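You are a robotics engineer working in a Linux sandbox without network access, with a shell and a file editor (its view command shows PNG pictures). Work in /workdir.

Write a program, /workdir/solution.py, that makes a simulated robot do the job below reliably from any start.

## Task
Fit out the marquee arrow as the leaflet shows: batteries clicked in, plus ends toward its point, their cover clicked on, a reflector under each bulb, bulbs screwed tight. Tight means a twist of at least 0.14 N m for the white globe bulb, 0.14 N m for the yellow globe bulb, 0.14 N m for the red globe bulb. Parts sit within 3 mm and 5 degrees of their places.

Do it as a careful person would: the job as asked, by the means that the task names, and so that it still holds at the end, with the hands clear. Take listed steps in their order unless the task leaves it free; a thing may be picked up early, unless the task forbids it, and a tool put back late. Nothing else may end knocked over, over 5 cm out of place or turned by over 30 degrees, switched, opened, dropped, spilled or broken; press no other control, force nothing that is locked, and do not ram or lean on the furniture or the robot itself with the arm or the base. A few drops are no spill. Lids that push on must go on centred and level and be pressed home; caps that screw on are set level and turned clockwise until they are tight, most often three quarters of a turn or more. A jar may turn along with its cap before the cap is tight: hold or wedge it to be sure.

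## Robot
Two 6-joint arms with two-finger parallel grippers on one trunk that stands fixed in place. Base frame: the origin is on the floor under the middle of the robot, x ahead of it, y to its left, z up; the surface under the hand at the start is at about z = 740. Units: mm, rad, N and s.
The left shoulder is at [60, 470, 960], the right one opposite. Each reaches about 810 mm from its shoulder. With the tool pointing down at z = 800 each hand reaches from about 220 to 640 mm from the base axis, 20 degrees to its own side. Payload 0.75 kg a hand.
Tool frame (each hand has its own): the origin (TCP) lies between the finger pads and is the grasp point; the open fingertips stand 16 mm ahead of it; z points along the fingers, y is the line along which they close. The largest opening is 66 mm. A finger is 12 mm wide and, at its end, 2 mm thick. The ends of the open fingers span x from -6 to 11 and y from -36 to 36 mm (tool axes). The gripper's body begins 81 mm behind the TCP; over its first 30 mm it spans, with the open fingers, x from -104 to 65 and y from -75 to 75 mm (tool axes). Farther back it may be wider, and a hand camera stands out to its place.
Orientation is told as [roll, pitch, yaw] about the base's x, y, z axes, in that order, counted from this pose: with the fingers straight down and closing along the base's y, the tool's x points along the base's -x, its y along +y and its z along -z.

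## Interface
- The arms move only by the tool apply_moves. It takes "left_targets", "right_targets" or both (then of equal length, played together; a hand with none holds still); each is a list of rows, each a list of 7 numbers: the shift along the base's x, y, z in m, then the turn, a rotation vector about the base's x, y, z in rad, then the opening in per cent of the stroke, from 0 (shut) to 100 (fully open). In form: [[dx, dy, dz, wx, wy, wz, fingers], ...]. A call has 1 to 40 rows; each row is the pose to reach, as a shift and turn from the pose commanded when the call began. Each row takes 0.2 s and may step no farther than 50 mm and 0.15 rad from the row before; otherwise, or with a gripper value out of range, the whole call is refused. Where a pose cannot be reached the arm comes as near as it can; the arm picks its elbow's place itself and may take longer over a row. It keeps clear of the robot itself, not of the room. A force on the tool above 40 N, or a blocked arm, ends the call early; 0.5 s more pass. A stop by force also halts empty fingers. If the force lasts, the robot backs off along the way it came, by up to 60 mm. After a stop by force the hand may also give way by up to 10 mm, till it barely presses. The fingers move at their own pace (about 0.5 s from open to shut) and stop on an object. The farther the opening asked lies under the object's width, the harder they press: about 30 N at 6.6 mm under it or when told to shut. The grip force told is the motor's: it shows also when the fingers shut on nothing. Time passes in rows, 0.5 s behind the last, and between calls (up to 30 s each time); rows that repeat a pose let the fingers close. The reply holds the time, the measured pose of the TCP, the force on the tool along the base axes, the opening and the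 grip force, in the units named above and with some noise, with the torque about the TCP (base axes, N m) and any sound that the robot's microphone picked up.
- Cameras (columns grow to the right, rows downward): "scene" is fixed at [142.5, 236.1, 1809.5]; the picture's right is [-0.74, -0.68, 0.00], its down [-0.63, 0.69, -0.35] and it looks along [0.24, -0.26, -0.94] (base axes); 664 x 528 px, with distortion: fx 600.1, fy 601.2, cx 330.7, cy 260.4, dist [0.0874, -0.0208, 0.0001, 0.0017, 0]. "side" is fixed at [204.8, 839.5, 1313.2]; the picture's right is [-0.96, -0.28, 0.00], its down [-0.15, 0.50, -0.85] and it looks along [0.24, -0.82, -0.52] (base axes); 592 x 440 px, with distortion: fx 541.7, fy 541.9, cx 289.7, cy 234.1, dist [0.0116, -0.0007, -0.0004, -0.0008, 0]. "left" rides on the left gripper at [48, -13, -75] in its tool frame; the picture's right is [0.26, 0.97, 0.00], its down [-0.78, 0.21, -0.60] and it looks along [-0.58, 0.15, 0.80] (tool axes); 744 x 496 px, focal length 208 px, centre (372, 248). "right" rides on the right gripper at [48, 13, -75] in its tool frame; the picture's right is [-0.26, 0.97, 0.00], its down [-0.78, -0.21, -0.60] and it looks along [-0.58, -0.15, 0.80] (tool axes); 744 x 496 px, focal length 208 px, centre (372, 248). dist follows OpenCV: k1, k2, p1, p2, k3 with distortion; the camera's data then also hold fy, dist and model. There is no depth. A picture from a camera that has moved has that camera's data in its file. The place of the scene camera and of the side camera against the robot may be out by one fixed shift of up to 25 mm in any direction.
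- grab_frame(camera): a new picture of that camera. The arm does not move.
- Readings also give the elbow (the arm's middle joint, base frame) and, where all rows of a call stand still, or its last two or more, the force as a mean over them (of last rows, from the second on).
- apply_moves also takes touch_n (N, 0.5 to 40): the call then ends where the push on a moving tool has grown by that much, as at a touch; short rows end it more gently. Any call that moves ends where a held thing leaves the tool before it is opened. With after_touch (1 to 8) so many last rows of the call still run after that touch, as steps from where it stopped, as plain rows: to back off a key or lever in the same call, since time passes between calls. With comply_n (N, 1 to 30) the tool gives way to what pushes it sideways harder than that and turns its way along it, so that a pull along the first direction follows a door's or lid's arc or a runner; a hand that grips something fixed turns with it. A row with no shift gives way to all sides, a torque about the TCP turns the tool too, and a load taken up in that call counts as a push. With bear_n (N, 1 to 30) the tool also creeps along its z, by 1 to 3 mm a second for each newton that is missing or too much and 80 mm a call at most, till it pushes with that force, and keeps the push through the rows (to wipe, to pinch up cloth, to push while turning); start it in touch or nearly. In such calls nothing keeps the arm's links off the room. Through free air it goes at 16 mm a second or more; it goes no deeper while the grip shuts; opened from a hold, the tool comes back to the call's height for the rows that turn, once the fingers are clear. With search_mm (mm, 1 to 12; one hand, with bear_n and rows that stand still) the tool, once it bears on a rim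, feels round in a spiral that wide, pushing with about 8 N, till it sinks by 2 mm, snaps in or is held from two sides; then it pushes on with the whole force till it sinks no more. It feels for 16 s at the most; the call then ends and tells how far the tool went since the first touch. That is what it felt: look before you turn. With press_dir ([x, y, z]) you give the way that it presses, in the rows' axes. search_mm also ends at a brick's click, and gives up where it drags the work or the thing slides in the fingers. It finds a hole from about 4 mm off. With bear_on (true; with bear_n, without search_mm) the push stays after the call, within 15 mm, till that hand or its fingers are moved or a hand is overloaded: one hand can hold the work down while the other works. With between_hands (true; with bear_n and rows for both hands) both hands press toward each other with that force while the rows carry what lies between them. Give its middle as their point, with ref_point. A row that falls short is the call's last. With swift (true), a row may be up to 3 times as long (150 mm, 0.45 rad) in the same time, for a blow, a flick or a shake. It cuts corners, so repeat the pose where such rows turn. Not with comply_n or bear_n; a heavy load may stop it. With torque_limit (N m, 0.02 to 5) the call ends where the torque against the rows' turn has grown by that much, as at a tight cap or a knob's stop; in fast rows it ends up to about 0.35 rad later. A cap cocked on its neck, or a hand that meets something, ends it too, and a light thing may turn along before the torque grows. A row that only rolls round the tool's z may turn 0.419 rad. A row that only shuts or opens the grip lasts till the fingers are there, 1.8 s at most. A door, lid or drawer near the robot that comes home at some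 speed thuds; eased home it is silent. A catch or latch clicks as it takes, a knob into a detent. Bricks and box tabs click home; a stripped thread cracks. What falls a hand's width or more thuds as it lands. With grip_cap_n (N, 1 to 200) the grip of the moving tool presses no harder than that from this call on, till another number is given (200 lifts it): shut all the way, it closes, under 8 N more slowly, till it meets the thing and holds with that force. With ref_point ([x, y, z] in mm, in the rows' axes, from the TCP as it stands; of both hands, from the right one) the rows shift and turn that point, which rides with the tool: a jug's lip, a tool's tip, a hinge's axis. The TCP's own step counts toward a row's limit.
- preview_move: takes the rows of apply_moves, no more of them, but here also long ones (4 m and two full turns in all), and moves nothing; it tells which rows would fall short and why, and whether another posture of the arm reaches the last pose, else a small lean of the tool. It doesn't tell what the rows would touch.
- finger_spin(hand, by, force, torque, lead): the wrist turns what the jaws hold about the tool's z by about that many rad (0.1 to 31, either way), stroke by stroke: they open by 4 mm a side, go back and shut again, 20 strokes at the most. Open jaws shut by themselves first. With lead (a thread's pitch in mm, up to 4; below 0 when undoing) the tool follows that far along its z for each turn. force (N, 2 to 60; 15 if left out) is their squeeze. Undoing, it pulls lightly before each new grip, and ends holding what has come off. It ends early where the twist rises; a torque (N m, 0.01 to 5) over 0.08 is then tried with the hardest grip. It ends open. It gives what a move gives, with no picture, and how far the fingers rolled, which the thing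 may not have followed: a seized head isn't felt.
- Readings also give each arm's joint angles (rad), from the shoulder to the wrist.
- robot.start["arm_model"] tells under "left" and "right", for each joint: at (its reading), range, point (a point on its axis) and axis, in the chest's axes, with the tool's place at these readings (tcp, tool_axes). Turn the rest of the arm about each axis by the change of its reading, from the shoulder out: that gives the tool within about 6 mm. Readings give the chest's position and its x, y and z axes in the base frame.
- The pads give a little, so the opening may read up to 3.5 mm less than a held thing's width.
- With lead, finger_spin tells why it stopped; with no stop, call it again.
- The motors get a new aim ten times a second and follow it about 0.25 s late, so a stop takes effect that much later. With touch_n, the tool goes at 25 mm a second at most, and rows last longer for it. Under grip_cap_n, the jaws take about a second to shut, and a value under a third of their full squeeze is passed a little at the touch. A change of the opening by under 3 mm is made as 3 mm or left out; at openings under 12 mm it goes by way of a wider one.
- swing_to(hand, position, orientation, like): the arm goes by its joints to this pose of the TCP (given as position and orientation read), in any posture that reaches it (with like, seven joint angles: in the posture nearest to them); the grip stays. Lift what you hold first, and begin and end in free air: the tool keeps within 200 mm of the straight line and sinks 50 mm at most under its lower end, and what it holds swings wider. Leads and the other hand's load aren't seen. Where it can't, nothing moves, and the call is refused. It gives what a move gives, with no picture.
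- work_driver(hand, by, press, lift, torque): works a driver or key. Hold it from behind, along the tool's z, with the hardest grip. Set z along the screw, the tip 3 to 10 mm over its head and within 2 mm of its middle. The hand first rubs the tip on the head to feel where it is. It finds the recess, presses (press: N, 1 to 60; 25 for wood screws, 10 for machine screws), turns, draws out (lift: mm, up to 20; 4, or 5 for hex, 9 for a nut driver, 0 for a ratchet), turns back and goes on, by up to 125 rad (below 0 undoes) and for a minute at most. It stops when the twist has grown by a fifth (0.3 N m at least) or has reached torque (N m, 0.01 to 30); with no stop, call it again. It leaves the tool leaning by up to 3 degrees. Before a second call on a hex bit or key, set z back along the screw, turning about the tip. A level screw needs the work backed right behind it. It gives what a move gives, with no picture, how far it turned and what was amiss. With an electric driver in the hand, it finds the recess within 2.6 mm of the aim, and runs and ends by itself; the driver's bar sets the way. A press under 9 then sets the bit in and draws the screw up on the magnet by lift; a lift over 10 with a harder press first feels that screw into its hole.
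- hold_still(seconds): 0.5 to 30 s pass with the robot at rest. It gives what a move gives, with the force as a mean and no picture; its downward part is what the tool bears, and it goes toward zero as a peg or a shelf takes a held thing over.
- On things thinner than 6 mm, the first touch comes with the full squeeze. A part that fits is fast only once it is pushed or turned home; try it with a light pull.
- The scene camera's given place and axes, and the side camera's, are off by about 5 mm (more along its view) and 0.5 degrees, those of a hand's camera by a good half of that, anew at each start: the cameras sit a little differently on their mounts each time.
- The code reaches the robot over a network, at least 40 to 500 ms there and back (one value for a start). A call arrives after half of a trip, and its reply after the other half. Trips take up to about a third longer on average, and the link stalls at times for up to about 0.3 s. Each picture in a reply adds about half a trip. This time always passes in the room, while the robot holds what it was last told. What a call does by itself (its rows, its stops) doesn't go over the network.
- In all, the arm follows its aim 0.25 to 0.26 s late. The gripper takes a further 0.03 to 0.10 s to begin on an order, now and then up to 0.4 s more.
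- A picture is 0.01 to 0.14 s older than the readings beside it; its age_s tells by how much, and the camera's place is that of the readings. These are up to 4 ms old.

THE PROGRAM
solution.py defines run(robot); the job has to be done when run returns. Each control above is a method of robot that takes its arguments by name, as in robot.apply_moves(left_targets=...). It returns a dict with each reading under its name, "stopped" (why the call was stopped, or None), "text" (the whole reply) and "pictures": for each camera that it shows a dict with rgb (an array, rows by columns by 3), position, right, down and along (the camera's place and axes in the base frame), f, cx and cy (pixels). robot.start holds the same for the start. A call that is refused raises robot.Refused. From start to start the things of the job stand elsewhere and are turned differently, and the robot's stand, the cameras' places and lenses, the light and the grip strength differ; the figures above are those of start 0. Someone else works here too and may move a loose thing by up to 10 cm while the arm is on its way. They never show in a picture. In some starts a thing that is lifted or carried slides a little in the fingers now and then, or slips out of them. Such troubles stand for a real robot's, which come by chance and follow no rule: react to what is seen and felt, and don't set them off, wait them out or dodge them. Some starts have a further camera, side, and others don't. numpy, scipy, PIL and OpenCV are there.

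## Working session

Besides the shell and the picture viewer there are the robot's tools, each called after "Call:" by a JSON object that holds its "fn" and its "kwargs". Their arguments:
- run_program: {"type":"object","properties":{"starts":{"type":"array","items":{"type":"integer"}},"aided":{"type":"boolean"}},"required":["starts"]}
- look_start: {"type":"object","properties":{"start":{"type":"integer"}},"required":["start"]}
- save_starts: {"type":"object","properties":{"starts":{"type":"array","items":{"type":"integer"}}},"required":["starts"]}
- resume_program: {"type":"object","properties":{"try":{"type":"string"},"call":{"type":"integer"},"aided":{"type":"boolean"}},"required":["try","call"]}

Start 0 reads:
time_s: 0.0
left_position: [338.6, 103.6, 1021.1]
left_orientation: [0.019, 0.012, -0.004]
left_wrist_force: [-0.8, 0.6, -0.3]
left_torque: [0.0, 0.02, -0.02]
left_width: 66.0
left_grasp_force: 0.0
left_joint angles: [0.922, 0.374, 0.0, 1.187, 0.0, 1.604, 0.918]
left_elbow: [159.9, 339.1, 1217.9]
right_position: [417.0, -252.6, 1024.4]
right_orientation: [-0.012, 0.017, 0.003]
right_wrist_force: [-0.6, 0.5, -0.5]
right_torque: [-0.03, 0.0, 0.0]
right_width: 66.0
right_grasp_force: 0.0
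right_joint angles: [0.548, 0.216, 0.0, 1.408, -0.002, 1.539, 0.543]
right_elbow: [164.9, -406.0, 1239.9]
chest position: [-0.2, 0.1, 959.9]
chest axes: [[1.0, 0.0, 0.0], [0.0, 1.0, 0.0], [0.0, 0.0, 1.0]]
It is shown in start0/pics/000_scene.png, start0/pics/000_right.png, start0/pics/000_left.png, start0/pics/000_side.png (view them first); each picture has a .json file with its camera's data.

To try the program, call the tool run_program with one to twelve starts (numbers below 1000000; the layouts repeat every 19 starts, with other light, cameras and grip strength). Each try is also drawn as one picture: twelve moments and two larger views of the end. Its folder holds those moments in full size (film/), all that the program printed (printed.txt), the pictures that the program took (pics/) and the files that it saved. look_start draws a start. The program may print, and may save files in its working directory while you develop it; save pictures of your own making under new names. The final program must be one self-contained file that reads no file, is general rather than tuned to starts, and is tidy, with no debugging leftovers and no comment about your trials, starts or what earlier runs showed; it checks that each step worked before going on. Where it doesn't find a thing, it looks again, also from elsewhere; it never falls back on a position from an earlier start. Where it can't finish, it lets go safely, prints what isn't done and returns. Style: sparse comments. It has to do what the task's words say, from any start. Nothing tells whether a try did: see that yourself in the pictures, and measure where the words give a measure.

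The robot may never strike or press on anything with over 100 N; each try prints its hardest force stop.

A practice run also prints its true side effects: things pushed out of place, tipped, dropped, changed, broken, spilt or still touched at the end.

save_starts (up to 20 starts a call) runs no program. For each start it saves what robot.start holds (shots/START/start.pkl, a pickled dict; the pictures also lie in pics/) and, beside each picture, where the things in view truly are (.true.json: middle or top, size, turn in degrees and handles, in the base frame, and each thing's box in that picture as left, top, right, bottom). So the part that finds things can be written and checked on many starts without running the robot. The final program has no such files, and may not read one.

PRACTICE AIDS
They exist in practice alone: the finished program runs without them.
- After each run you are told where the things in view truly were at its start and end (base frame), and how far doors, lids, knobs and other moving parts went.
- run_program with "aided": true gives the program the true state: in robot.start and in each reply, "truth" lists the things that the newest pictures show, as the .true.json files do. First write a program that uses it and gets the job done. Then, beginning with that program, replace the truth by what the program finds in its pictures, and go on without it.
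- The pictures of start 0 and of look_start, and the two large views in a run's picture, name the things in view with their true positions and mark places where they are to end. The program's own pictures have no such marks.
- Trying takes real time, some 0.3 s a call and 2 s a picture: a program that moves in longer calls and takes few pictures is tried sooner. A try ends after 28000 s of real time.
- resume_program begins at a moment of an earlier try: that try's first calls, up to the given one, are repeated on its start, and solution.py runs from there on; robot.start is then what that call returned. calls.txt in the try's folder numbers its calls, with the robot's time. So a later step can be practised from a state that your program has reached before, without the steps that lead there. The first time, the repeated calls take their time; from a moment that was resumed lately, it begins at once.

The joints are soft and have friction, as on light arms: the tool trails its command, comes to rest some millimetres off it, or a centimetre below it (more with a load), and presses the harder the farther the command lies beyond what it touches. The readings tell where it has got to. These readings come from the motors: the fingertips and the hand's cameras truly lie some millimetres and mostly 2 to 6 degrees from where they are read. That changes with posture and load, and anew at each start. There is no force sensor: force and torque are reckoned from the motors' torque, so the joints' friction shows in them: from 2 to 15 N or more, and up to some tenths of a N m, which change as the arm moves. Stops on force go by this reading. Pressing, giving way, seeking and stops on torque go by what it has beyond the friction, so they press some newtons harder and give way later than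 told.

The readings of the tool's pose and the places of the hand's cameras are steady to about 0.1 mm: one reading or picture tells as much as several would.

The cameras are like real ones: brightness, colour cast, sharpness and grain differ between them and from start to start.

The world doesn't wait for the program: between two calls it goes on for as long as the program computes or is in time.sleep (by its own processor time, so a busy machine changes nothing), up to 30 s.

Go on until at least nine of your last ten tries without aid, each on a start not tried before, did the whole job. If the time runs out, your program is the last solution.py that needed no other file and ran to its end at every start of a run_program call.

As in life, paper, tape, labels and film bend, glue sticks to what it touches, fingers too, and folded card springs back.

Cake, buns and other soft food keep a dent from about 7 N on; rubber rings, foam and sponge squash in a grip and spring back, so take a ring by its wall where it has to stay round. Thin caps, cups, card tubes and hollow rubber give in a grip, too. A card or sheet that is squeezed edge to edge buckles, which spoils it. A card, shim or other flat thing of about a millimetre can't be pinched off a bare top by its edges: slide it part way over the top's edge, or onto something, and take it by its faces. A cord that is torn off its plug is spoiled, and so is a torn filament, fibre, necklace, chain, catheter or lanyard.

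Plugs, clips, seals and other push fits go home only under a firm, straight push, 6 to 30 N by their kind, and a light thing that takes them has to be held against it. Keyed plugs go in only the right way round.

```bash
cd /workdir; ls -laR . | head -100; nproc; free -g; python3 -c "import cv2, numpy, scipy; print(cv2.__version__, numpy.__version__, scipy.__version__)"
```

```text
.:
total 16
drwxr-xr-x  4 agent agent 4096 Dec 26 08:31 .
drwxr-xr-x 22 root  root  4096 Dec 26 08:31 ..
drwxr-xr-x  2 agent agent 4096 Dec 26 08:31 pics
drwxr-xr-x  3 agent agent 4096 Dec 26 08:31 start0

./pics:
total 8
drwxr-xr-x 2 agent agent 4096 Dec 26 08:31 .
drwxr-xr-x 4 agent agent 4096 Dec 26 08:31 ..

./start0:
total 12
drwxr-xr-x 3 agent agent 4096 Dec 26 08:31 .
drwxr-xr-x 4 agent agent 4096 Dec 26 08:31 ..
drwxr-xr-x 2 agent agent 4096 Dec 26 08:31 pics

./start0/pics:
total 1988
drwxr-xr-x 2 agent agent   4096 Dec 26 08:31 .
drwxr-xr-x 3 agent agent   4096 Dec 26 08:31 ..
-rw-r--r-- 1 agent agent    195 Jan  1  1970 000_left.json
-rw-r--r-- 1 agent agent 522081 Jan  1  1970 000_left.png
-rw-r--r-- 1 agent agent    197 Jan  1  1970 000_right.json
-rw-r--r-- 1 agent agent 539415 Jan  1  1970 000_right.png
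-rw-r--r-- 1 agent agent    273 Jan  1  1970 000_scene.json
-rw-r--r-- 1 agent agent 535537 Jan  1  1970 000_scene.png
-rw-r--r-- 1 agent agent    276 Jan  1  1970 000_side.json
-rw-r--r-- 1 agent agent 407327 Jan  1  1970 000_side.png
2
               total        used        free      shared  buff/cache   available
Mem:               3           0           3           0           0           3
Swap:              0           0           0
4.12.0 2.3.5 1.16.1
```

View /workdir/start0/pics/000_scene.png

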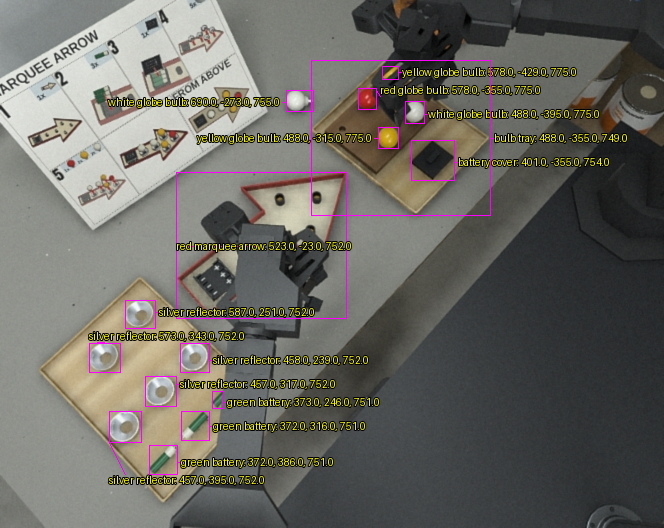

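View /workdir/start0/pics/000_right.png

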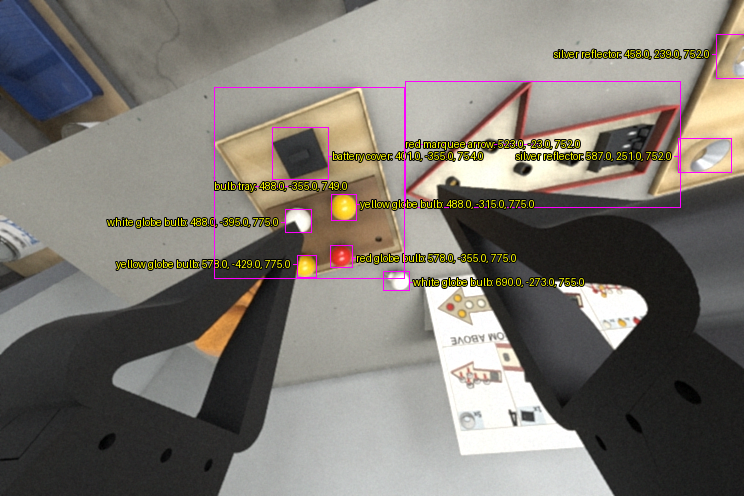

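View /workdir/start0/pics/000_left.png

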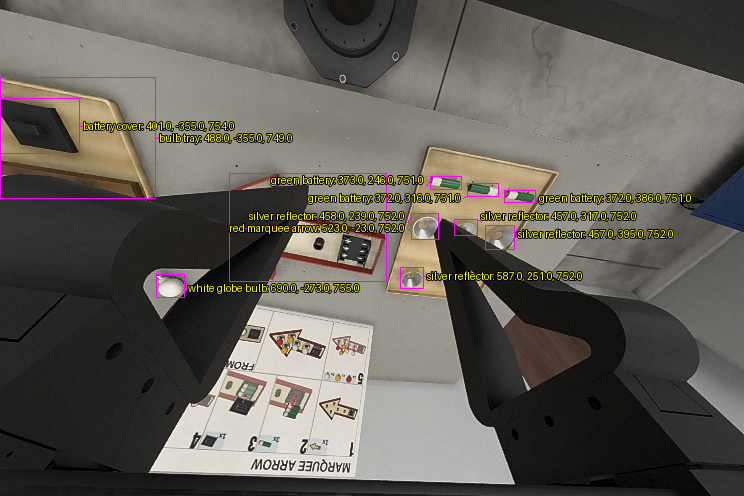

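View /workdir/start0/pics/000_side.png

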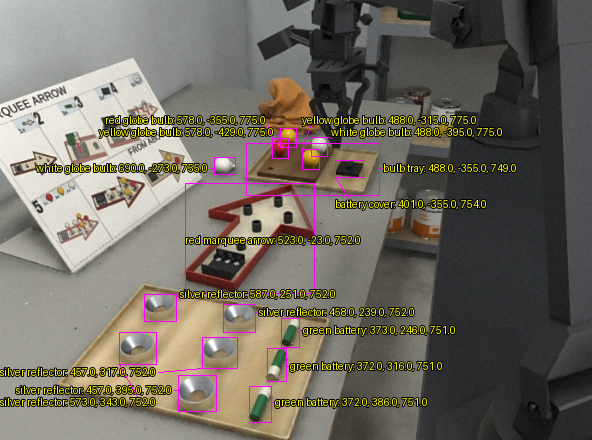

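Call:
{"fn": "save_starts", "kwargs": {"starts": [0,1,2,3,4,5,6,7,8,9,10,11,12,13,14,15,16,17,18]}}

```text
shots/0: start.pkl, pics/000_scene.true.json, pics/000_right.true.json, pics/000_left.true.json, pics/000_side.true.json
shots/1: start.pkl, pics/000_scene.true.json, pics/000_right.true.json, pics/000_left.true.json, pics/000_side.true.json
shots/2: start.pkl, pics/000_scene.true.json, pics/000_right.true.json, pics/000_left.true.json, pics/000_side.true.json
shots/3: start.pkl, pics/000_scene.true.json, pics/000_right.true.json, pics/000_left.true.json, pics/000_side.true.json
shots/4: start.pkl, pics/000_scene.true.json, pics/000_right.true.json, pics/000_left.true.json, pics/000_side.true.json
shots/5: start.pkl, pics/000_scene.true.json, pics/000_right.true.json, pics/000_left.true.json, pics/000_side.true.json
shots/6: start.pkl, pics/000_scene.true.json, pics/000_right.true.json, pics/000_left.true.json, pics/000_side.true.json
shots/7: start.pkl, pics/000_scene.true.json, pics/000_right.true.json, pics/000_left.true.json, pics/000_side.true.json
shots/8: start.pkl, pics/000_scene.true.json, pics/000_right.true.json, pics/000_left.true.json, pics/000_side.true.json
shots/9: start.pkl, pics/000_scene.true.json, pics/000_right.true.json, pics/000_left.true.json, pics/000_side.true.json
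shots/10: start.pkl, pics/000_scene.true.json, pics/000_right.true.json, pics/000_left.true.json, pics/000_side.true.json
shots/11: start.pkl, pics/000_scene.true.json, pics/000_right.true.json, pics/000_left.true.json, pics/000_side.true.json
shots/12: start.pkl, pics/000_scene.true.json, pics/000_right.true.json, pics/000_left.true.json, pics/000_side.true.json
shots/13: start.pkl, pics/000_scene.true.json, pics/000_right.true.json, pics/000_left.true.json, pics/000_side.true.json
shots/14: start.pkl, pics/000_scene.true.json, pics/000_right.true.json, pics/000_left.true.json, pics/000_side.true.json
shots/15: start.pkl, pics/000_scene.true.json, pics/000_right.true.json, pics/000_left.true.json, pics/000_side.true.json
shots/16: start.pkl, pics/000_scene.true.json, pics/000_right.true.json, pics/000_left.true.json, pics/000_side.true.json
shots/17: start.pkl, pics/000_scene.true.json, pics/000_right.true.json, pics/000_left.true.json, pics/000_side.true.json
shots/18: start.pkl, pics/000_scene.true.json, pics/000_right.true.json, pics/000_left.true.json, pics/000_side.true.json
```

```bash
cd /workdir; cat start0/pics/*.json; ls -R shots | head -40
```

```text
{"position": [290.8, 89.8, 1096.6], "right": [-0.2525, 0.9674, 0.0207], "down": [0.7844, 0.1921, 0.5897], "along": [0.5665, 0.1651, -0.8073], "f": 208.2, "cx": 372.0, "cy": 248.0, "age_s": 0.026}{"position": [370.2, -238.6, 1100.2], "right": [0.2528, 0.9674, -0.0171], "down": [0.7869, -0.1953, 0.5854], "along": [0.563, -0.1614, -0.8106], "f": 208.2, "cx": 372.0, "cy": 248.0, "age_s": 0.04}{"position": [142.5, 236.1, 1809.5], "right": [-0.7369, -0.676, 0.0], "down": [-0.6337, 0.6907, -0.3483], "along": [0.2354, -0.2566, -0.9374], "f": 600.1, "cx": 330.7, "cy": 260.4, "fy": 601.2, "dist": [0.0874, -0.0208, 0.0001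, 0.0017, 0], "model": "radial", "age_s": 0.06}{"position": [204.8, 839.5, 1313.2], "right": [-0.9603, -0.2789, 0.0], "down": [-0.1461, 0.503, -0.8519], "along": [0.2376, -0.8181, -0.5237], "f": 541.7, "cx": 289.7, "cy": 234.1, "fy": 541.9, "dist": [0.0116, -0.0007, -0.0004, -0.0008, 0], "model": "radial", "age_s": 0.092}shots:
0
1
10
11
12
13
14
15
16
17
18
2
3
4
5
6
7
8
9

shots/0:
pics
start.pkl

shots/0/pics:
000_left.json
000_left.png
000_left.true.json
000_right.json
000_right.png
000_right.true.json
000_scene.json
000_scene.png
000_scene.true.json
000_side.json
000_side.png
000_side.true.json

shots/1:
```

```bash
cd /workdir; cat shots/0/pics/000_scene.true.json; echo; python3 -c "
import pickle
s=pickle.load(open('shots/0/start.pkl','rb'))
for k,v in s.items():
    if k=='pictures':
        for c,p in v.items(): print(c,{a:(b.shape if hasattr(b,'shape') else b) for a,b in p.items()})
    else: print(k,repr(v))
"
```

```text
{"time_s": 0.0, "things": [{"name": "red marquee arrow", "centre": [523.0, -23.0, 752.0], "size": [380.0, 230.0, 25.0], "yaw": -95.0, "tilt": 0, "foot_top_z": [740.0, 765.0], "box": [176, 172, 346, 318]}, {"name": "silver reflector", "centre": [457.0, 395.0, 752.0], "size": [48.0, 48.0, 16.0], "yaw": 90.0, "tilt": 0, "foot_top_z": [744.0, 760.0], "box": [109, 411, 141, 442]}, {"name": "silver reflector", "centre": [457.0, 317.0, 752.0], "size": [48.0, 48.0, 16.0], "yaw": 90.0, "tilt": 0, "foot_top_z": [744.0, 760.0], "box": [145, 376, 176, 406]}, {"name": "silver reflector", "centre": [458.0, 239.0, 752.0], "size": [48.0, 48.0, 16.0], "yaw": 90.0, "tilt": 0, "foot_top_z": [744.0, 760.0], "box": [180, 343, 209, 372]}, {"name": "silver reflector", "centre": [573.0, 343.0, 752.0], "size": [48.0, 48.0, 16.0], "yaw": 12.0, "tilt": 0, "foot_top_z":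 [744.0, 760.0], "box": [89, 343, 120, 372]}, {"name": "silver reflector", "centre": [587.0, 251.0, 752.0], "size": [48.0, 48.0, 16.0], "yaw": -27.0, "tilt": 0, "foot_top_z": [744.0, 760.0], "box": [125, 300, 155, 328]}, {"name": "green battery", "centre": [372.0, 386.0, 751.0], "size": [50.0, 14.0, 14.0], "yaw": -90.0, "tilt": 0, "foot_top_z": [744.0, 758.0], "box": [149, 445, 177, 474]}, {"name": "green battery", "centre": [372.0, 316.0, 751.0], "size": [50.0, 14.0, 14.0], "yaw": 90.0, "tilt": 0, "foot_top_z": [744.0, 758.0], "box": [181, 411, 209, 440]}, {"name": "green battery", "centre": [373.0, 246.0, 751.0], "size": [50.0, 14.0, 14.0], "yaw": -90.0, "tilt": 0, "foot_top_z": [744.0, 758.0], "box": [212, 391, 223, 408]}, {"name": "battery cover", "centre": [401.0, -355.0, 754.0], "size": [65.0, 57.0, 20.0], "yaw": -90.0, "tilt": 0, "foot_top_z": [744.0, 764.0], "box": [411, 140, 454, 180]}, {"name": "white globe bulb", "centre": [488.0, -395.0, 775.0], "size": [40.0, 40.0, 58.0], "yaw": 90.0, "tilt": 0, "foot_top_z": [746.0, 804.0], "box": [405, 101, 424, 123]}, {"name": "white globe bulb", "centre": [690.0, -273.0, 755.0], "size": [40.0, 40.0, 58.0], "yaw": 143.0, "tilt": 69, "foot_top_z": [724.0, 787.0], "box": [286, 90, 313, 111]}, {"name": "yellow globe bulb", "centre": [578.0, -429.0, 775.0], "size": [40.0, 40.0, 58.0], "yaw": 90.0, "tilt": 0, "foot_top_z": [746.0, 804.0], "box": [382, 66, 398, 79]}, {"name": "yellow globe bulb", "centre": [488.0, -315.0, 775.0], "size": [40.0, 40.0, 58.0], "yaw": 90.0, "tilt": 0, "foot_top_z": [746.0, 804.0], "box": [378, 127, 398, 148]}, {"name": "red globe bulb", "centre": [578.0, -355.0, 775.0], "size": [40.0, 40.0, 58.0], "yaw": 90.0, "tilt": 0, "foot_top_z": [746.0, 804.0], "box": [358, 88, 376, 109]}, {"name": "bulb tray",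 "centre": [488.0, -355.0, 749.0], "size": [230.0, 280.0, 19.0], "yaw": -90.0, "tilt": 0, "foot_top_z": [740.0, 759.0], "box": [311, 60, 490, 215]}]}
stopped None
text 'time_s: 0.0\nleft_position: [338.6, 103.6, 1021.1]\nleft_orientation: [0.019, 0.012, -0.004]\nleft_wrist_force: [-0.8, 0.6, -0.3]\nleft_torque: [0.0, 0.02, -0.02]\nleft_width: 66.0\nleft_grasp_force: 0.0\nleft_joint angles: [0.922, 0.374, 0.0, 1.187, 0.0, 1.604, 0.918]\nleft_elbow: [159.9, 339.1, 1217.9]\nright_position: [417.0, -252.6, 1024.4]\nright_orientation: [-0.012, 0.017, 0.003]\nright_wrist_force: [-0.6, 0.5, -0.5]\nright_torque: [-0.03, 0.0, 0.0]\nright_width: 66.0\nright_grasp_force: 0.0\nright_joint angles: [0.548, 0.216, 0.0, 1.408, -0.002, 1.539, 0.543]\nright_elbow: [164.9, -406.0, 1239.9]\nchest position: [-0.2, 0.1, 959.9]\nchest axes: [[1.0, 0.0, 0.0], [0.0, 1.0, 0.0], [0.0, 0.0, 1.0]]'
time_s 0.0
left_position [338.6, 103.6, 1021.1]
left_orientation [0.019, 0.012, -0.004]
left_wrist_force [-0.8, 0.6, -0.3]
left_torque [0.0, 0.02, -0.02]
left_width 66.0
left_grasp_force 0.0
left_joint angles [0.922, 0.374, 0.0, 1.187, 0.0, 1.604, 0.918]
left_elbow [159.9, 339.1, 1217.9]
right_position [417.0, -252.6, 1024.4]
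right_orientation [-0.012, 0.017, 0.003]
right_wrist_force [-0.6, 0.5, -0.5]
right_torque [-0.03, 0.0, 0.0]
right_width 66.0
right_grasp_force 0.0
right_joint angles [0.548, 0.216, 0.0, 1.408, -0.002, 1.539, 0.543]
right_elbow [164.9, -406.0, 1239.9]
chest position [-0.2, 0.1, 959.9]
chest axes [[1.0, 0.0, 0.0], [0.0, 1.0, 0.0], [0.0, 0.0, 1.0]]
scene {'position': (3,), 'right': (3,), 'down': (3,), 'along': (3,), 'f': 600.1, 'cx': 330.7, 'cy': 260.4, 'fy': 601.2, 'dist': (5,), 'model': 'radial', 'age_s': 0.06, 'rgb': (528, 664, 3)}
right {'position': (3,), 'right': (3,), 'down': (3,), 'along': (3,), 'f': 208.2, 'cx': 372.0, 'cy': 248.0, 'age_s': 0.04, 'rgb': (496, 744, 3)}
left {'position': (3,), 'right': (3,), 'down': (3,), 'along': (3,), 'f': 208.2, 'cx': 372.0, 'cy': 248.0, 'age_s': 0.026, 'rgb': (496, 744, 3)}
side {'position': (3,), 'right': (3,), 'down': (3,), 'along': (3,), 'f': 541.7, 'cx': 289.7, 'cy': 234.1, 'fy': 541.9, 'dist': (5,), 'model': 'radial', 'age_s': 0.092, 'rgb': (440, 592, 3)}
arm_model {'left': {'at': [0.92171, 0.37315, 0.0, 1.18682, -0.0007, 1.60466, 0.91769], 'range': [[-3.05433, 3.05433], [-1.81514, 1.22173], [0.0, 0.0], [0.03491, 3.10669], [-3.05433, 3.05433], [-1.8326, 2.19911], [-3.05433, 3.05433]], 'point': [[60.0, 470.0, -48.0], [60.0, 470.0, 0.0], [60.0, 470.0, 0.0], [159.6, 338.7, 257.7], [280.5, 179.4, 259.8], [341.0, 99.8, 260.9], [339.6, 101.7, 156.2]], 'axis': [[0.0, 0.0, -1.0], [0.7966, 0.6045, 0.0], [0.0, 0.0, 0.0], [0.7966, 0.6045, 0.0], [-0.6045, 0.7966, -0.0108], [0.7966, 0.6045, 0.0008], [0.0133, -0.0188, 0.9997]], 'slides': [False, False, False, False, False, False, False], 'tcp': [338.4, 103.5, 61.2], 'tool_axes': [[-0.9999, 0.0031, 0.0125], [0.0033, 0.9998, 0.0187], [-0.0125, 0.0188, -0.9997]]}, 'right': {'at': [0.54768, 0.21642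, 0.0, 1.40778, -0.00122, 1.53851, 0.54367], 'range': [[-3.05433, 3.05433], [-1.81514, 1.22173], [0.0, 0.0], [0.03491, 3.10669], [-3.05433, 3.05433], [-1.8326, 2.19911], [-3.05433, 3.05433]], 'point': [[60.0, -470.0, -48.1], [60.0, -470.0, 0.0], [60.0, -470.0, 0.0], [164.7, -406.2, 280.2], [335.2, -302.2, 269.5], [420.4, -250.2, 264.2], [418.6, -251.4, 159.5]], 'axis': [[0.0, 0.0, 1.0], [-0.5208, 0.8537, 0.0], [0.0, 0.0, 0.0], [-0.5208, 0.8537, 0.0], [0.8525, 0.52, -0.0534], [-0.5208, 0.8537, -0.0012], [-0.0175, -0.012, -0.9998]], 'slides': [False, False, False, False, False, False, False], 'tcp': [417.0, -252.6, 64.5], 'tool_axes': [[-0.9999, -0.0033, 0.0167], [-0.0035, 0.9999, -0.012], [-0.0167, -0.012, -0.9998]]}}
```

```bash
cd /workdir; mkdir -p tmp; python3 -c "
import cv2,numpy as np
ims=[cv2.imread(f'shots/{i}/pics/000_scene.png') for i in range(19)]
print([i.shape for i in ims])
for k in range(0,19,6):
    sub=[cv2.resize(i,(664,528)) for i in ims[k:k+6]]
    while len(sub)<6: sub.append(np.zeros_like(sub[0]))
    cv2.imwrite(f'tmp/sc{k}.png',np.vstack([np.hstack(sub[:3]),np.hstack(sub[3:])]))
"; ls shots/*/pics/000_side.png
```

```text
[(528, 664, 3), (528, 664, 3), (528, 664, 3), (528, 664, 3), (528, 664, 3), (528, 664, 3), (528, 664, 3), (528, 664, 3), (528, 664, 3), (528, 664, 3), (528, 664, 3), (528, 664, 3), (528, 664, 3), (528, 664, 3), (528, 664, 3), (528, 664, 3), (528, 664, 3), (528, 664, 3), (528, 664, 3)]
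shots/0/pics/000_side.png
shots/1/pics/000_side.png
shots/10/pics/000_side.png
shots/11/pics/000_side.png
shots/12/pics/000_side.png
shots/13/pics/000_side.png
shots/14/pics/000_side.png
shots/15/pics/000_side.png
shots/16/pics/000_side.png
shots/17/pics/000_side.png
shots/18/pics/000_side.png
shots/2/pics/000_side.png
shots/3/pics/000_side.png
shots/4/pics/000_side.png
shots/5/pics/000_side.png
shots/6/pics/000_side.png
shots/7/pics/000_side.png
shots/8/pics/000_side.png
shots/9/pics/000_side.png
```

View /workdir/tmp/sc0.png

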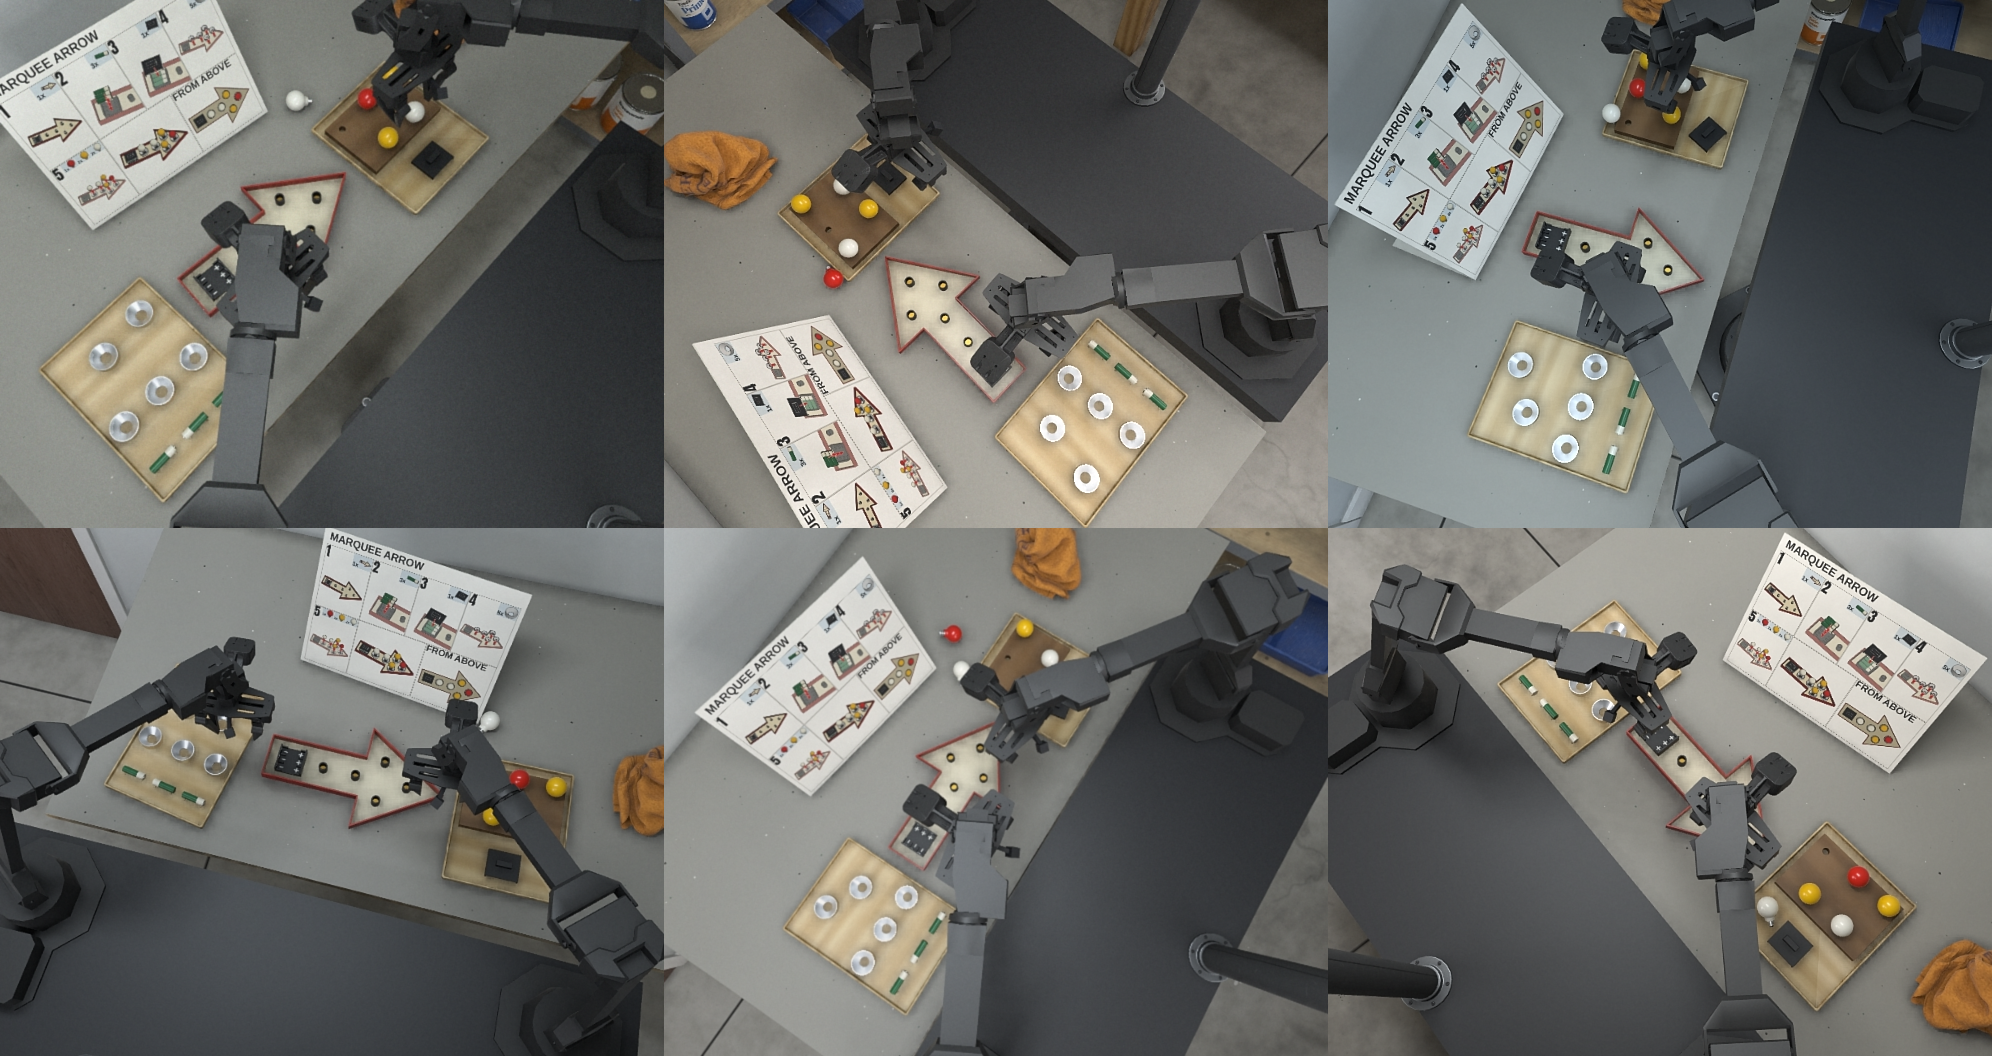

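View /workdir/tmp/sc6.png

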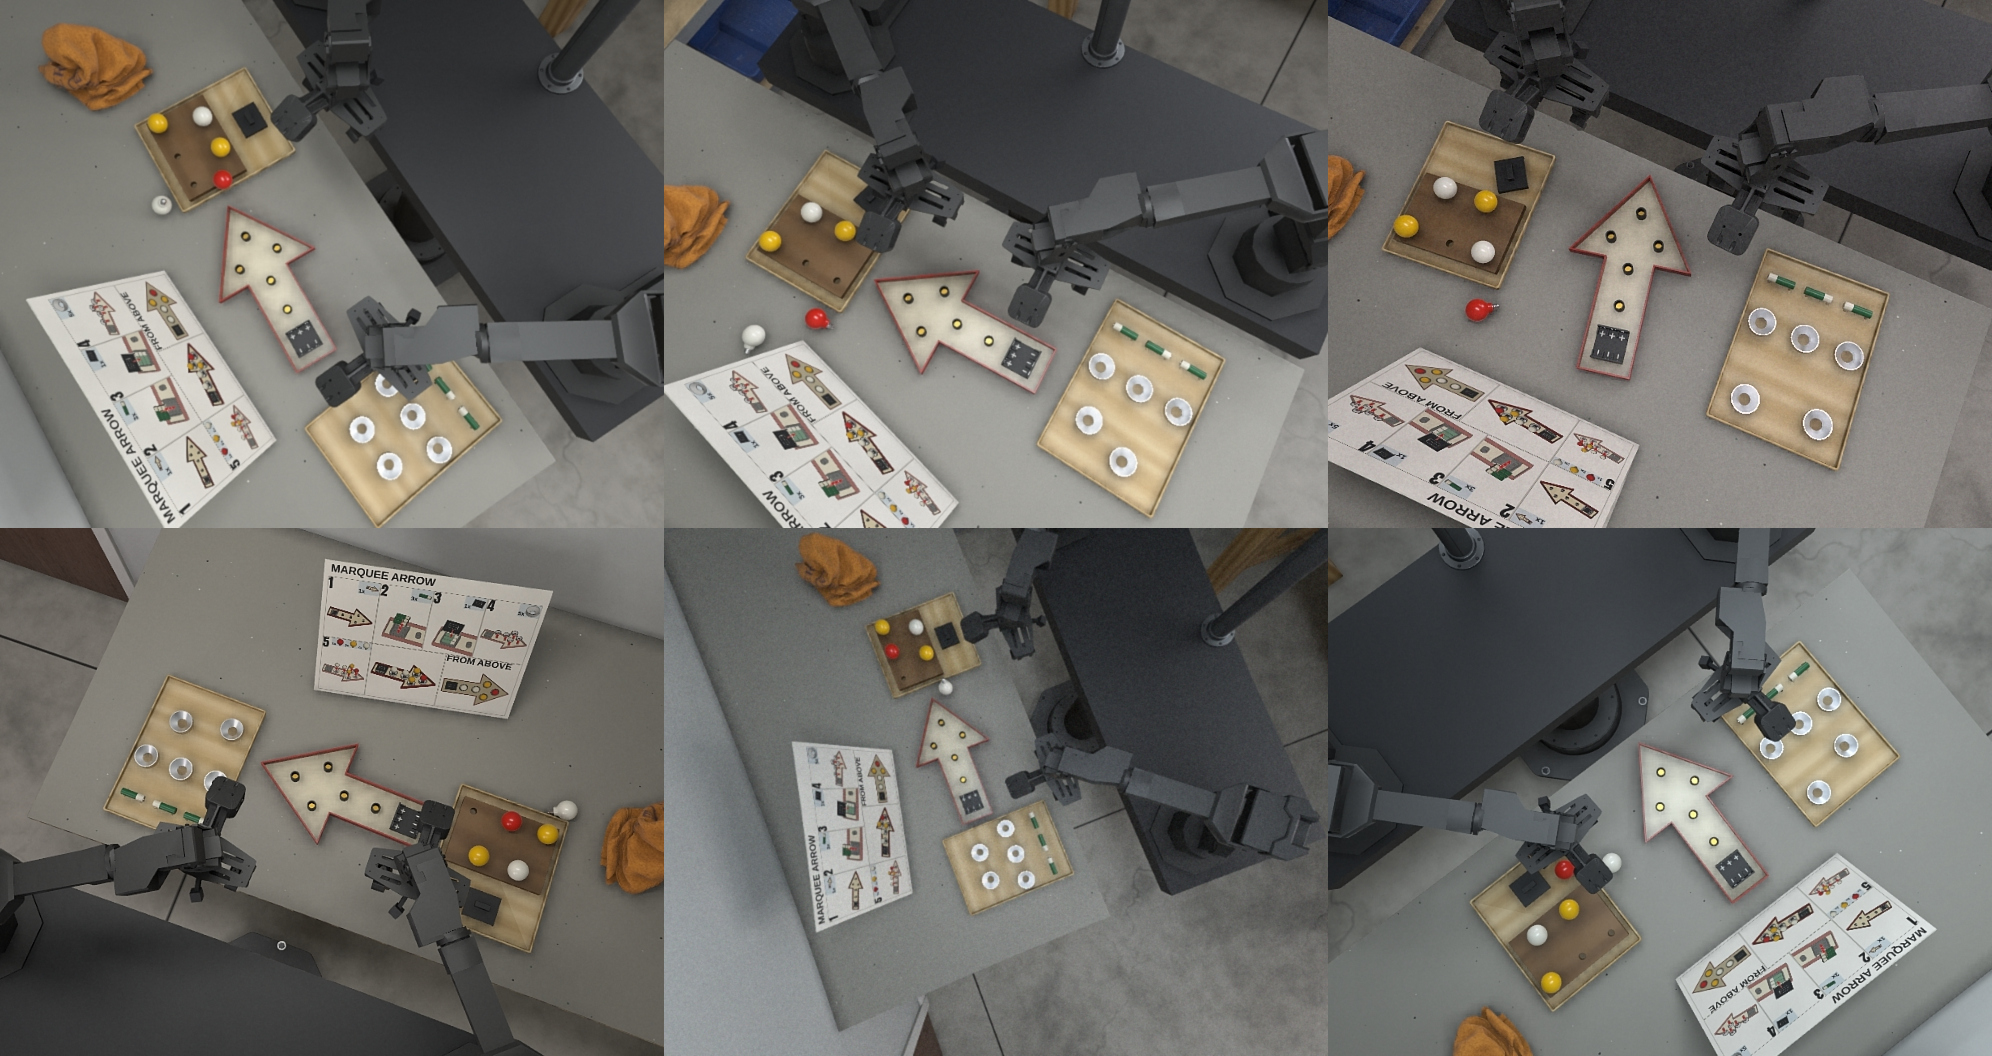

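View /workdir/tmp/sc12.png

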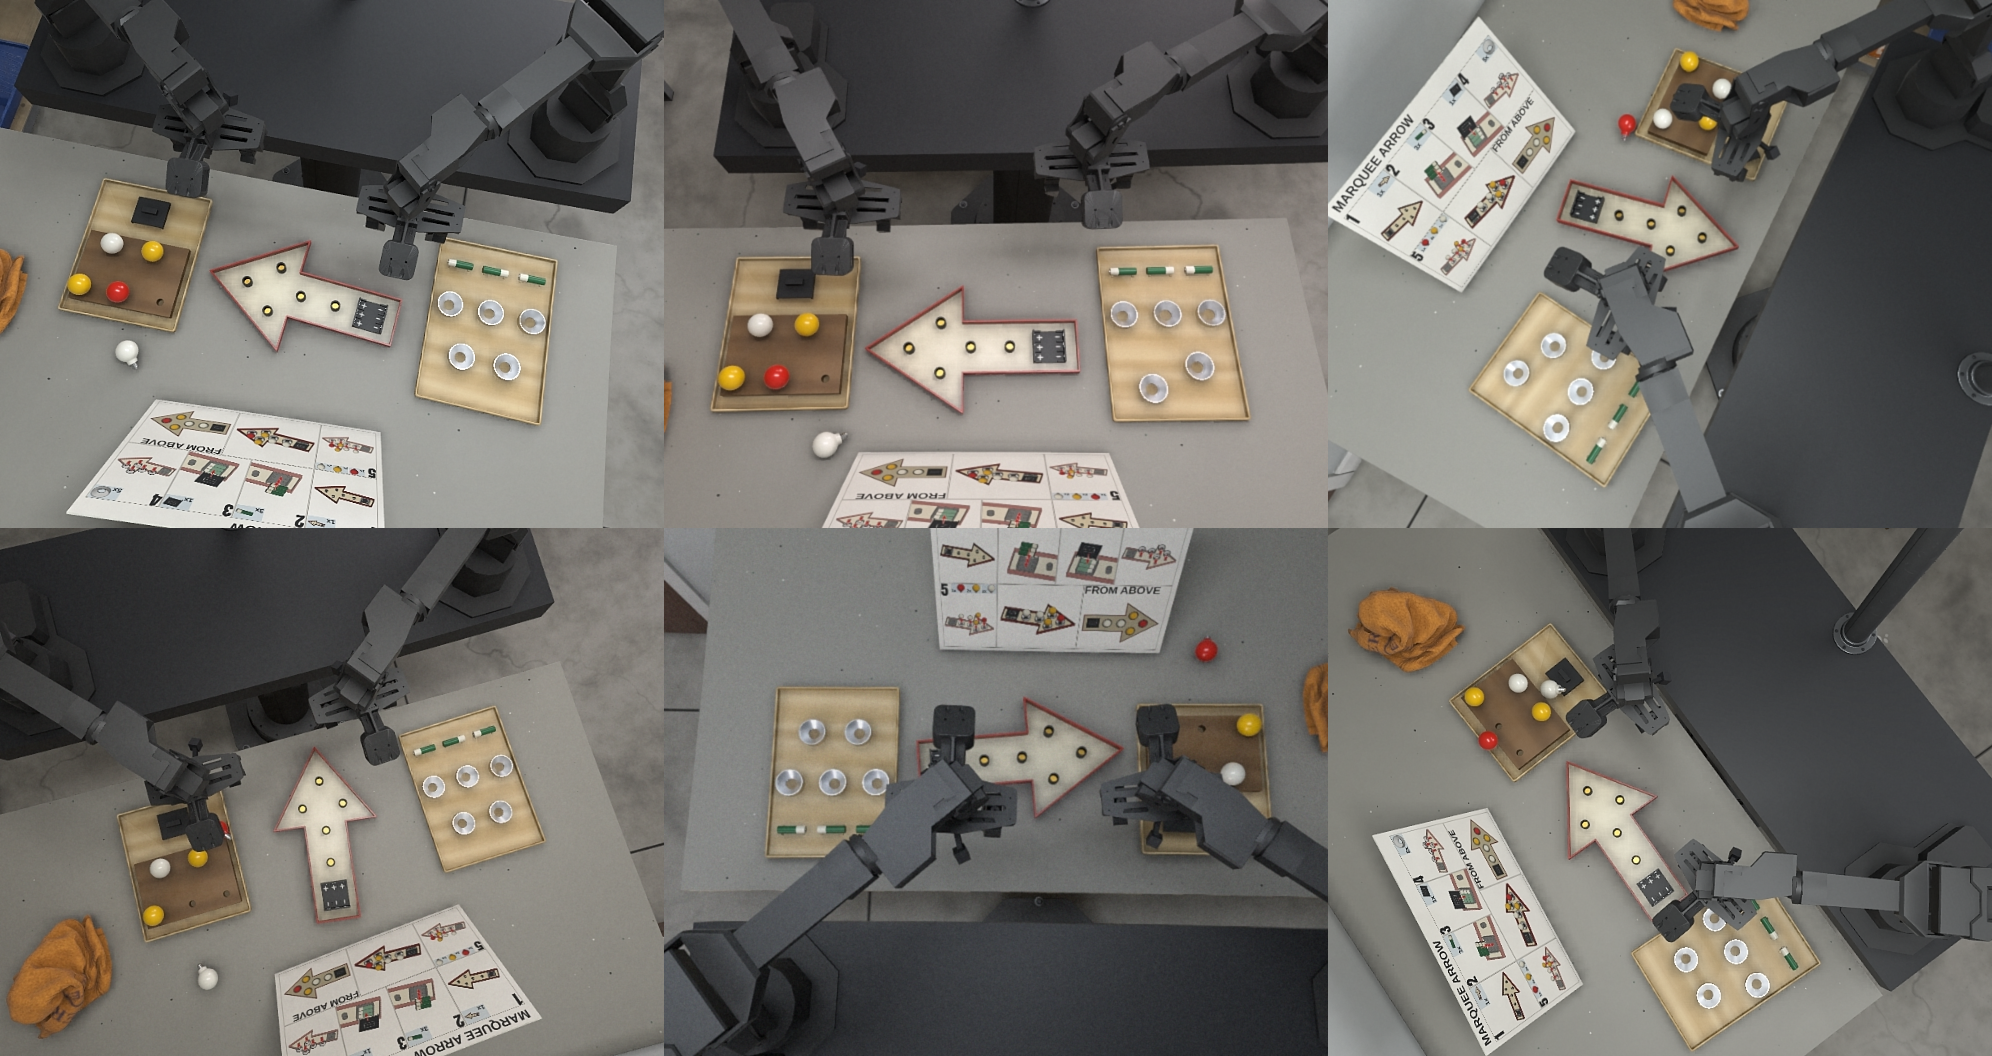

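```bash
cd /workdir; cat > tmp/tr.py <<'E'
import json,glob
def truth(i):
    out={}
    for f in glob.glob(f'/workdir/shots/{i}/pics/*.true.json'):
        for t in json.load(open(f))['things']:
            out[(t['name'],tuple(t['centre']))]=t
    return list(out.values())
if __name__=='__main__':
  for i in range(19):
    T=truth(i)
    print('---',i)
    def s(t): return '(%d,%d,%d y%d t%d)'%(*t['centre'],t['yaw'],t['tilt'])
    for nm in sorted(set(t['name'] for t in T)):
        L=[t for t in T if t['name']==nm]
        if 'reflector' in nm and i>2: continue
        print('  ',nm,' '.join(s(t) for t in L))
E
python3 tmp/tr.py
```

```text
--- 0
   battery cover (401,-355,754 y-90 t0)
   bulb tray (488,-355,749 y-90 t0)
   green battery (372,386,751 y-90 t0) (372,316,751 y90 t0) (373,246,751 y-90 t0)
   red globe bulb (578,-355,775 y90 t0)
   red marquee arrow (523,-23,752 y-95 t0)
   silver reflector (457,395,752 y90 t0) (457,317,752 y90 t0) (458,239,752 y90 t0) (573,343,752 y12 t0) (587,251,752 y-27 t0)
   white globe bulb (488,-395,775 y90 t0) (690,-273,755 y143 t69)
   yellow globe bulb (578,-429,775 y90 t0) (488,-315,775 y90 t0)
--- 1
   battery cover (301,-305,754 y-90 t0)
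   green battery (278,435,751 y-90 t0) (278,365,751 y90 t0) (278,295,751 y-90 t0)
   red globe bulb (543,-223,755 y168 t69)
   red marquee arrow (446,20,752 y-93 t0)
   reflector tray (388,365,746 y-90 t0)
   silver reflector (363,443,752 y90 t0) (363,365,752 y90 t0) (363,287,752 y90 t0) (482,427,752 y-34 t0) (458,323,752 y90 t0)
   white globe bulb (388,-345,775 y90 t0) (478,-231,775 y90 t0)
   yellow globe bulb (478,-379,775 y90 t0) (388,-265,775 y90 t0)
--- 2
   battery cover (359,-311,754 y-117 t0)
   bulb tray (446,-353,749 y-89 t0)
   green battery (335,398,751 y-90 t0) (335,328,751 y90 t0) (335,258,751 y-90 t0)
   red globe bulb (536,-351,775 y91 t0)
   red marquee arrow (457,23,752 y-178 t0)
   silver reflector (420,405,752 y90 t0) (420,327,752 y90 t0) (420,249,752 y90 t0) (515,369,752 y90 t0) (559,291,752 y-156 t0)
   white globe bulb (447,-393,775 y91 t0) (572,-274,773 y-58 t0)
   yellow globe bulb (538,-425,775 y91 t0) (446,-313,775 y91 t0)
--- 3
   battery cover (350,-353,754 y-89 t0)
   green battery (355,429,751 y-100 t0) (342,360,751 y80 t0) (330,291,751 y-100 t0)
   red globe bulb (527,-350,775 y91 t0)
   red marquee arrow (463,-20,752 y-90 t0)
   white globe bulb (437,-391,775 y91 t0) (649,-268,755 y-109 t69)
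   yellow globe bulb (528,-424,775 y91 t0) (436,-311,775 y91 t0)
--- 4
   battery cover (317,-327,754 y-80 t0)
   bulb tray (388,-355,749 y-90 t0)
   green battery (281,384,751 y-90 t0) (280,314,751 y90 t0) (280,244,751 y-90 t0)
   red globe bulb (627,-331,762 y160 t112)
   red marquee arrow (413,-20,752 y-90 t0)
   white globe bulb (388,-395,775 y90 t0) (550,-263,755 y94 t69)
   yellow globe bulb (478,-429,775 y90 t0) (388,-315,775 y90 t0)
--- 5
   battery cover (338,-360,754 y-87 t0)
   green battery (278,385,751 y-90 t0) (278,315,751 y90 t0) (278,245,751 y-90 t0)
   red globe bulb (515,-349,775 y93 t0)
   red marquee arrow (418,-21,752 y-89 t0)
   white globe bulb (427,-395,775 y93 t0) (345,-291,759 y-74 t69)
   yellow globe bulb (519,-423,775 y93 t0) (422,-315,775 y93 t0)
--- 6
   battery cover (366,-306,754 y-92 t0)
   green battery (326,474,751 y-84 t0) (333,404,751 y96 t0) (340,334,751 y-84 t0)
   red globe bulb (487,-204,776 y74 t1)
   red marquee arrow (514,31,752 y-92 t0)
   white globe bulb (451,-349,775 y88 t0) (622,-233,766 y-10 t156)
   yellow globe bulb (539,-386,775 y88 t0) (454,-269,775 y88 t0)
--- 7
   battery cover (285,-270,754 y168 t0)
   green battery (285,448,751 y-92 t0) (283,378,751 y88 t0) (281,308,751 y-92 t0)
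   red globe bulb (555,-215,755 y69 t69)
   red marquee arrow (431,21,752 y-88 t0)
   white globe bulb (383,-345,775 y90 t0) (648,-305,755 y91 t69)
   yellow globe bulb (473,-379,775 y90 t0) (383,-265,775 y90 t0)
--- 8
   battery cover (375,-371,754 y37 t0)
   green battery (335,315,751 y-86 t0) (340,245,751 y94 t0) (345,176,751 y-86 t0)
   red globe bulb (625,-283,755 y-1 t69)
   red marquee arrow (448,-83,752 y-166 t0)
   white globe bulb (461,-449,775 y97 t0) (537,-325,775 y97 t0)
   yellow globe bulb (554,-472,775 y97 t0) (451,-369,775 y97 t0)
--- 9
   battery cover (411,-401,754 y-91 t0)
   bulb tray (498,-402,749 y-91 t0)
   green battery (390,341,751 y-92 t0) (387,271,751 y88 t0) (385,201,751 y-92 t0)
   red globe bulb (588,-404,775 y89 t0)
   red marquee arrow (532,-72,752 y87 t0)
   white globe bulb (497,-442,775 y89 t0) (651,-500,755 y166 t69)
   yellow globe bulb (586,-478,775 y89 t0) (498,-362,775 y89 t0)
--- 10
   battery cover (463,-307,754 y-90 t0)
   green battery (428,435,751 y-90 t0) (428,365,751 y90 t0) (428,295,751 y-90 t0)
   red globe bulb (628,-305,775 y90 t0)
   red marquee arrow (575,41,752 y-91 t0)
   white globe bulb (538,-345,775 y90 t0) (523,-165,766 y90 t156)
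   yellow globe bulb (628,-379,775 y90 t0) (538,-265,775 y90 t0)
--- 11
   battery cover (403,-309,754 y-89 t0)
   bulb tray (490,-308,749 y-89 t0)
   green battery (388,405,751 y-88 t0) (391,335,751 y92 t0) (394,265,751 y-88 t0)
   red globe bulb (425,-225,759 y-8 t69)
   red marquee arrow (492,47,752 y180 t0)
   white globe bulb (491,-348,775 y91 t0) (464,-154,755 y-100 t69)
   yellow globe bulb (581,-380,775 y91 t0) (489,-268,775 y91 t0)
--- 12
   battery cover (351,-305,754 y-90 t0)
   green battery (335,469,751 y-91 t0) (334,399,751 y89 t0) (333,329,751 y-91 t0)
   red globe bulb (528,-305,775 y90 t0)
   red marquee arrow (462,35,752 y-94 t0)
   white globe bulb (438,-345,775 y90 t0) (636,-259,755 y15 t69)
   yellow globe bulb (528,-379,775 y90 t0) (438,-265,775 y90 t0)
--- 13
   battery cover (399,-459,754 y-91 t0)
   bulb tray (486,-460,749 y-91 t0)
   green battery (386,292,751 y-90 t0) (386,222,751 y90 t0) (387,152,751 y-90 t0)
   red globe bulb (576,-461,775 y89 t0)
   red marquee arrow (527,-133,752 y-90 t0)
   white globe bulb (485,-500,775 y89 t0) (681,-369,755 y163 t69)
   yellow globe bulb (575,-535,775 y89 t0) (486,-420,775 y89 t0)
--- 14
   battery cover (353,-253,754 y49 t0)
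   green battery (342,425,751 y-96 t0) (334,355,751 y84 t0) (326,285,751 y-96 t0)
   red globe bulb (601,-189,755 y79 t69)
   red marquee arrow (454,-16,752 y-169 t0)
   white globe bulb (449,-349,775 y94 t0) (532,-229,775 y94 t0)
   yellow globe bulb (541,-377,775 y94 t0) (444,-269,775 y94 t0)
--- 15
   battery cover (401,-305,754 y-90 t0)
   bulb tray (488,-305,749 y-90 t0)
   green battery (389,411,751 y-88 t0) (391,341,751 y92 t0) (393,271,751 y-88 t0)
   red globe bulb (448,-208,766 y-117 t112)
   red marquee arrow (508,11,752 y172 t0)
   white globe bulb (488,-345,775 y90 t0) (727,-312,755 y176 t69)
   yellow globe bulb (578,-379,775 y90 t0) (488,-265,775 y90 t0)
--- 16
   battery cover (366,-213,754 y-91 t0)
   bulb tray (438,-255,749 y-90 t0)
   green battery (336,489,751 y-89 t0) (337,419,751 y91 t0) (338,349,751 y-89 t0)
   red globe bulb (688,-272,755 y-170 t69)
   red marquee arrow (472,77,752 y-85 t0)
   white globe bulb (438,-295,775 y90 t0) (528,-181,775 y90 t0)
   yellow globe bulb (528,-329,775 y90 t0) (438,-215,775 y90 t0)
--- 17
   battery cover (325,-304,754 y-86 t0)
   green battery (290,458,751 y-93 t0) (286,388,751 y87 t0) (283,318,751 y-93 t0)
   red globe bulb (537,-273,773 y-113 t0)
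   red marquee arrow (429,44,752 y-90 t0)
   white globe bulb (415,-338,775 y93 t0) (362,-289,766 y-8 t112)
   yellow globe bulb (507,-367,775 y93 t0) (411,-259,775 y93 t0)
--- 18
   battery cover (308,-358,754 y-48 t0)
   bulb tray (388,-405,749 y-90 t0)
   green battery (290,378,751 y-96 t0) (283,309,751 y84 t0) (275,239,751 y-96 t0)
   red globe bulb (478,-405,775 y90 t0)
   red marquee arrow (453,-77,752 y-91 t0)
   white globe bulb (388,-445,775 y90 t0) (560,-434,755 y-75 t69)
   yellow globe bulb (478,-479,775 y90 t0) (388,-365,775 y90 t0)
```

```bash
cd /workdir; python3 -c "
import cv2,numpy as np
a=cv2.imread('shots/3/pics/000_scene.png')[0:200,290:540]
b=cv2.imread('shots/16/pics/000_scene.png')[0:140,260:540]
c=cv2.imread('shots/0/pics/000_scene.png')[0:240,0:280]
a=cv2.resize(a,None,fx=4,fy=4,interpolation=cv2.INTER_CUBIC)
b=cv2.resize(b,None,fx=4,fy=4,interpolation=cv2.INTER_CUBIC)
c=cv2.resize(c,None,fx=4,fy=4,interpolation=cv2.INTER_CUBIC)
cv2.imwrite('tmp/a.png',c);cv2.imwrite('tmp/b.png',b)
"
```

```text
(no output)
```

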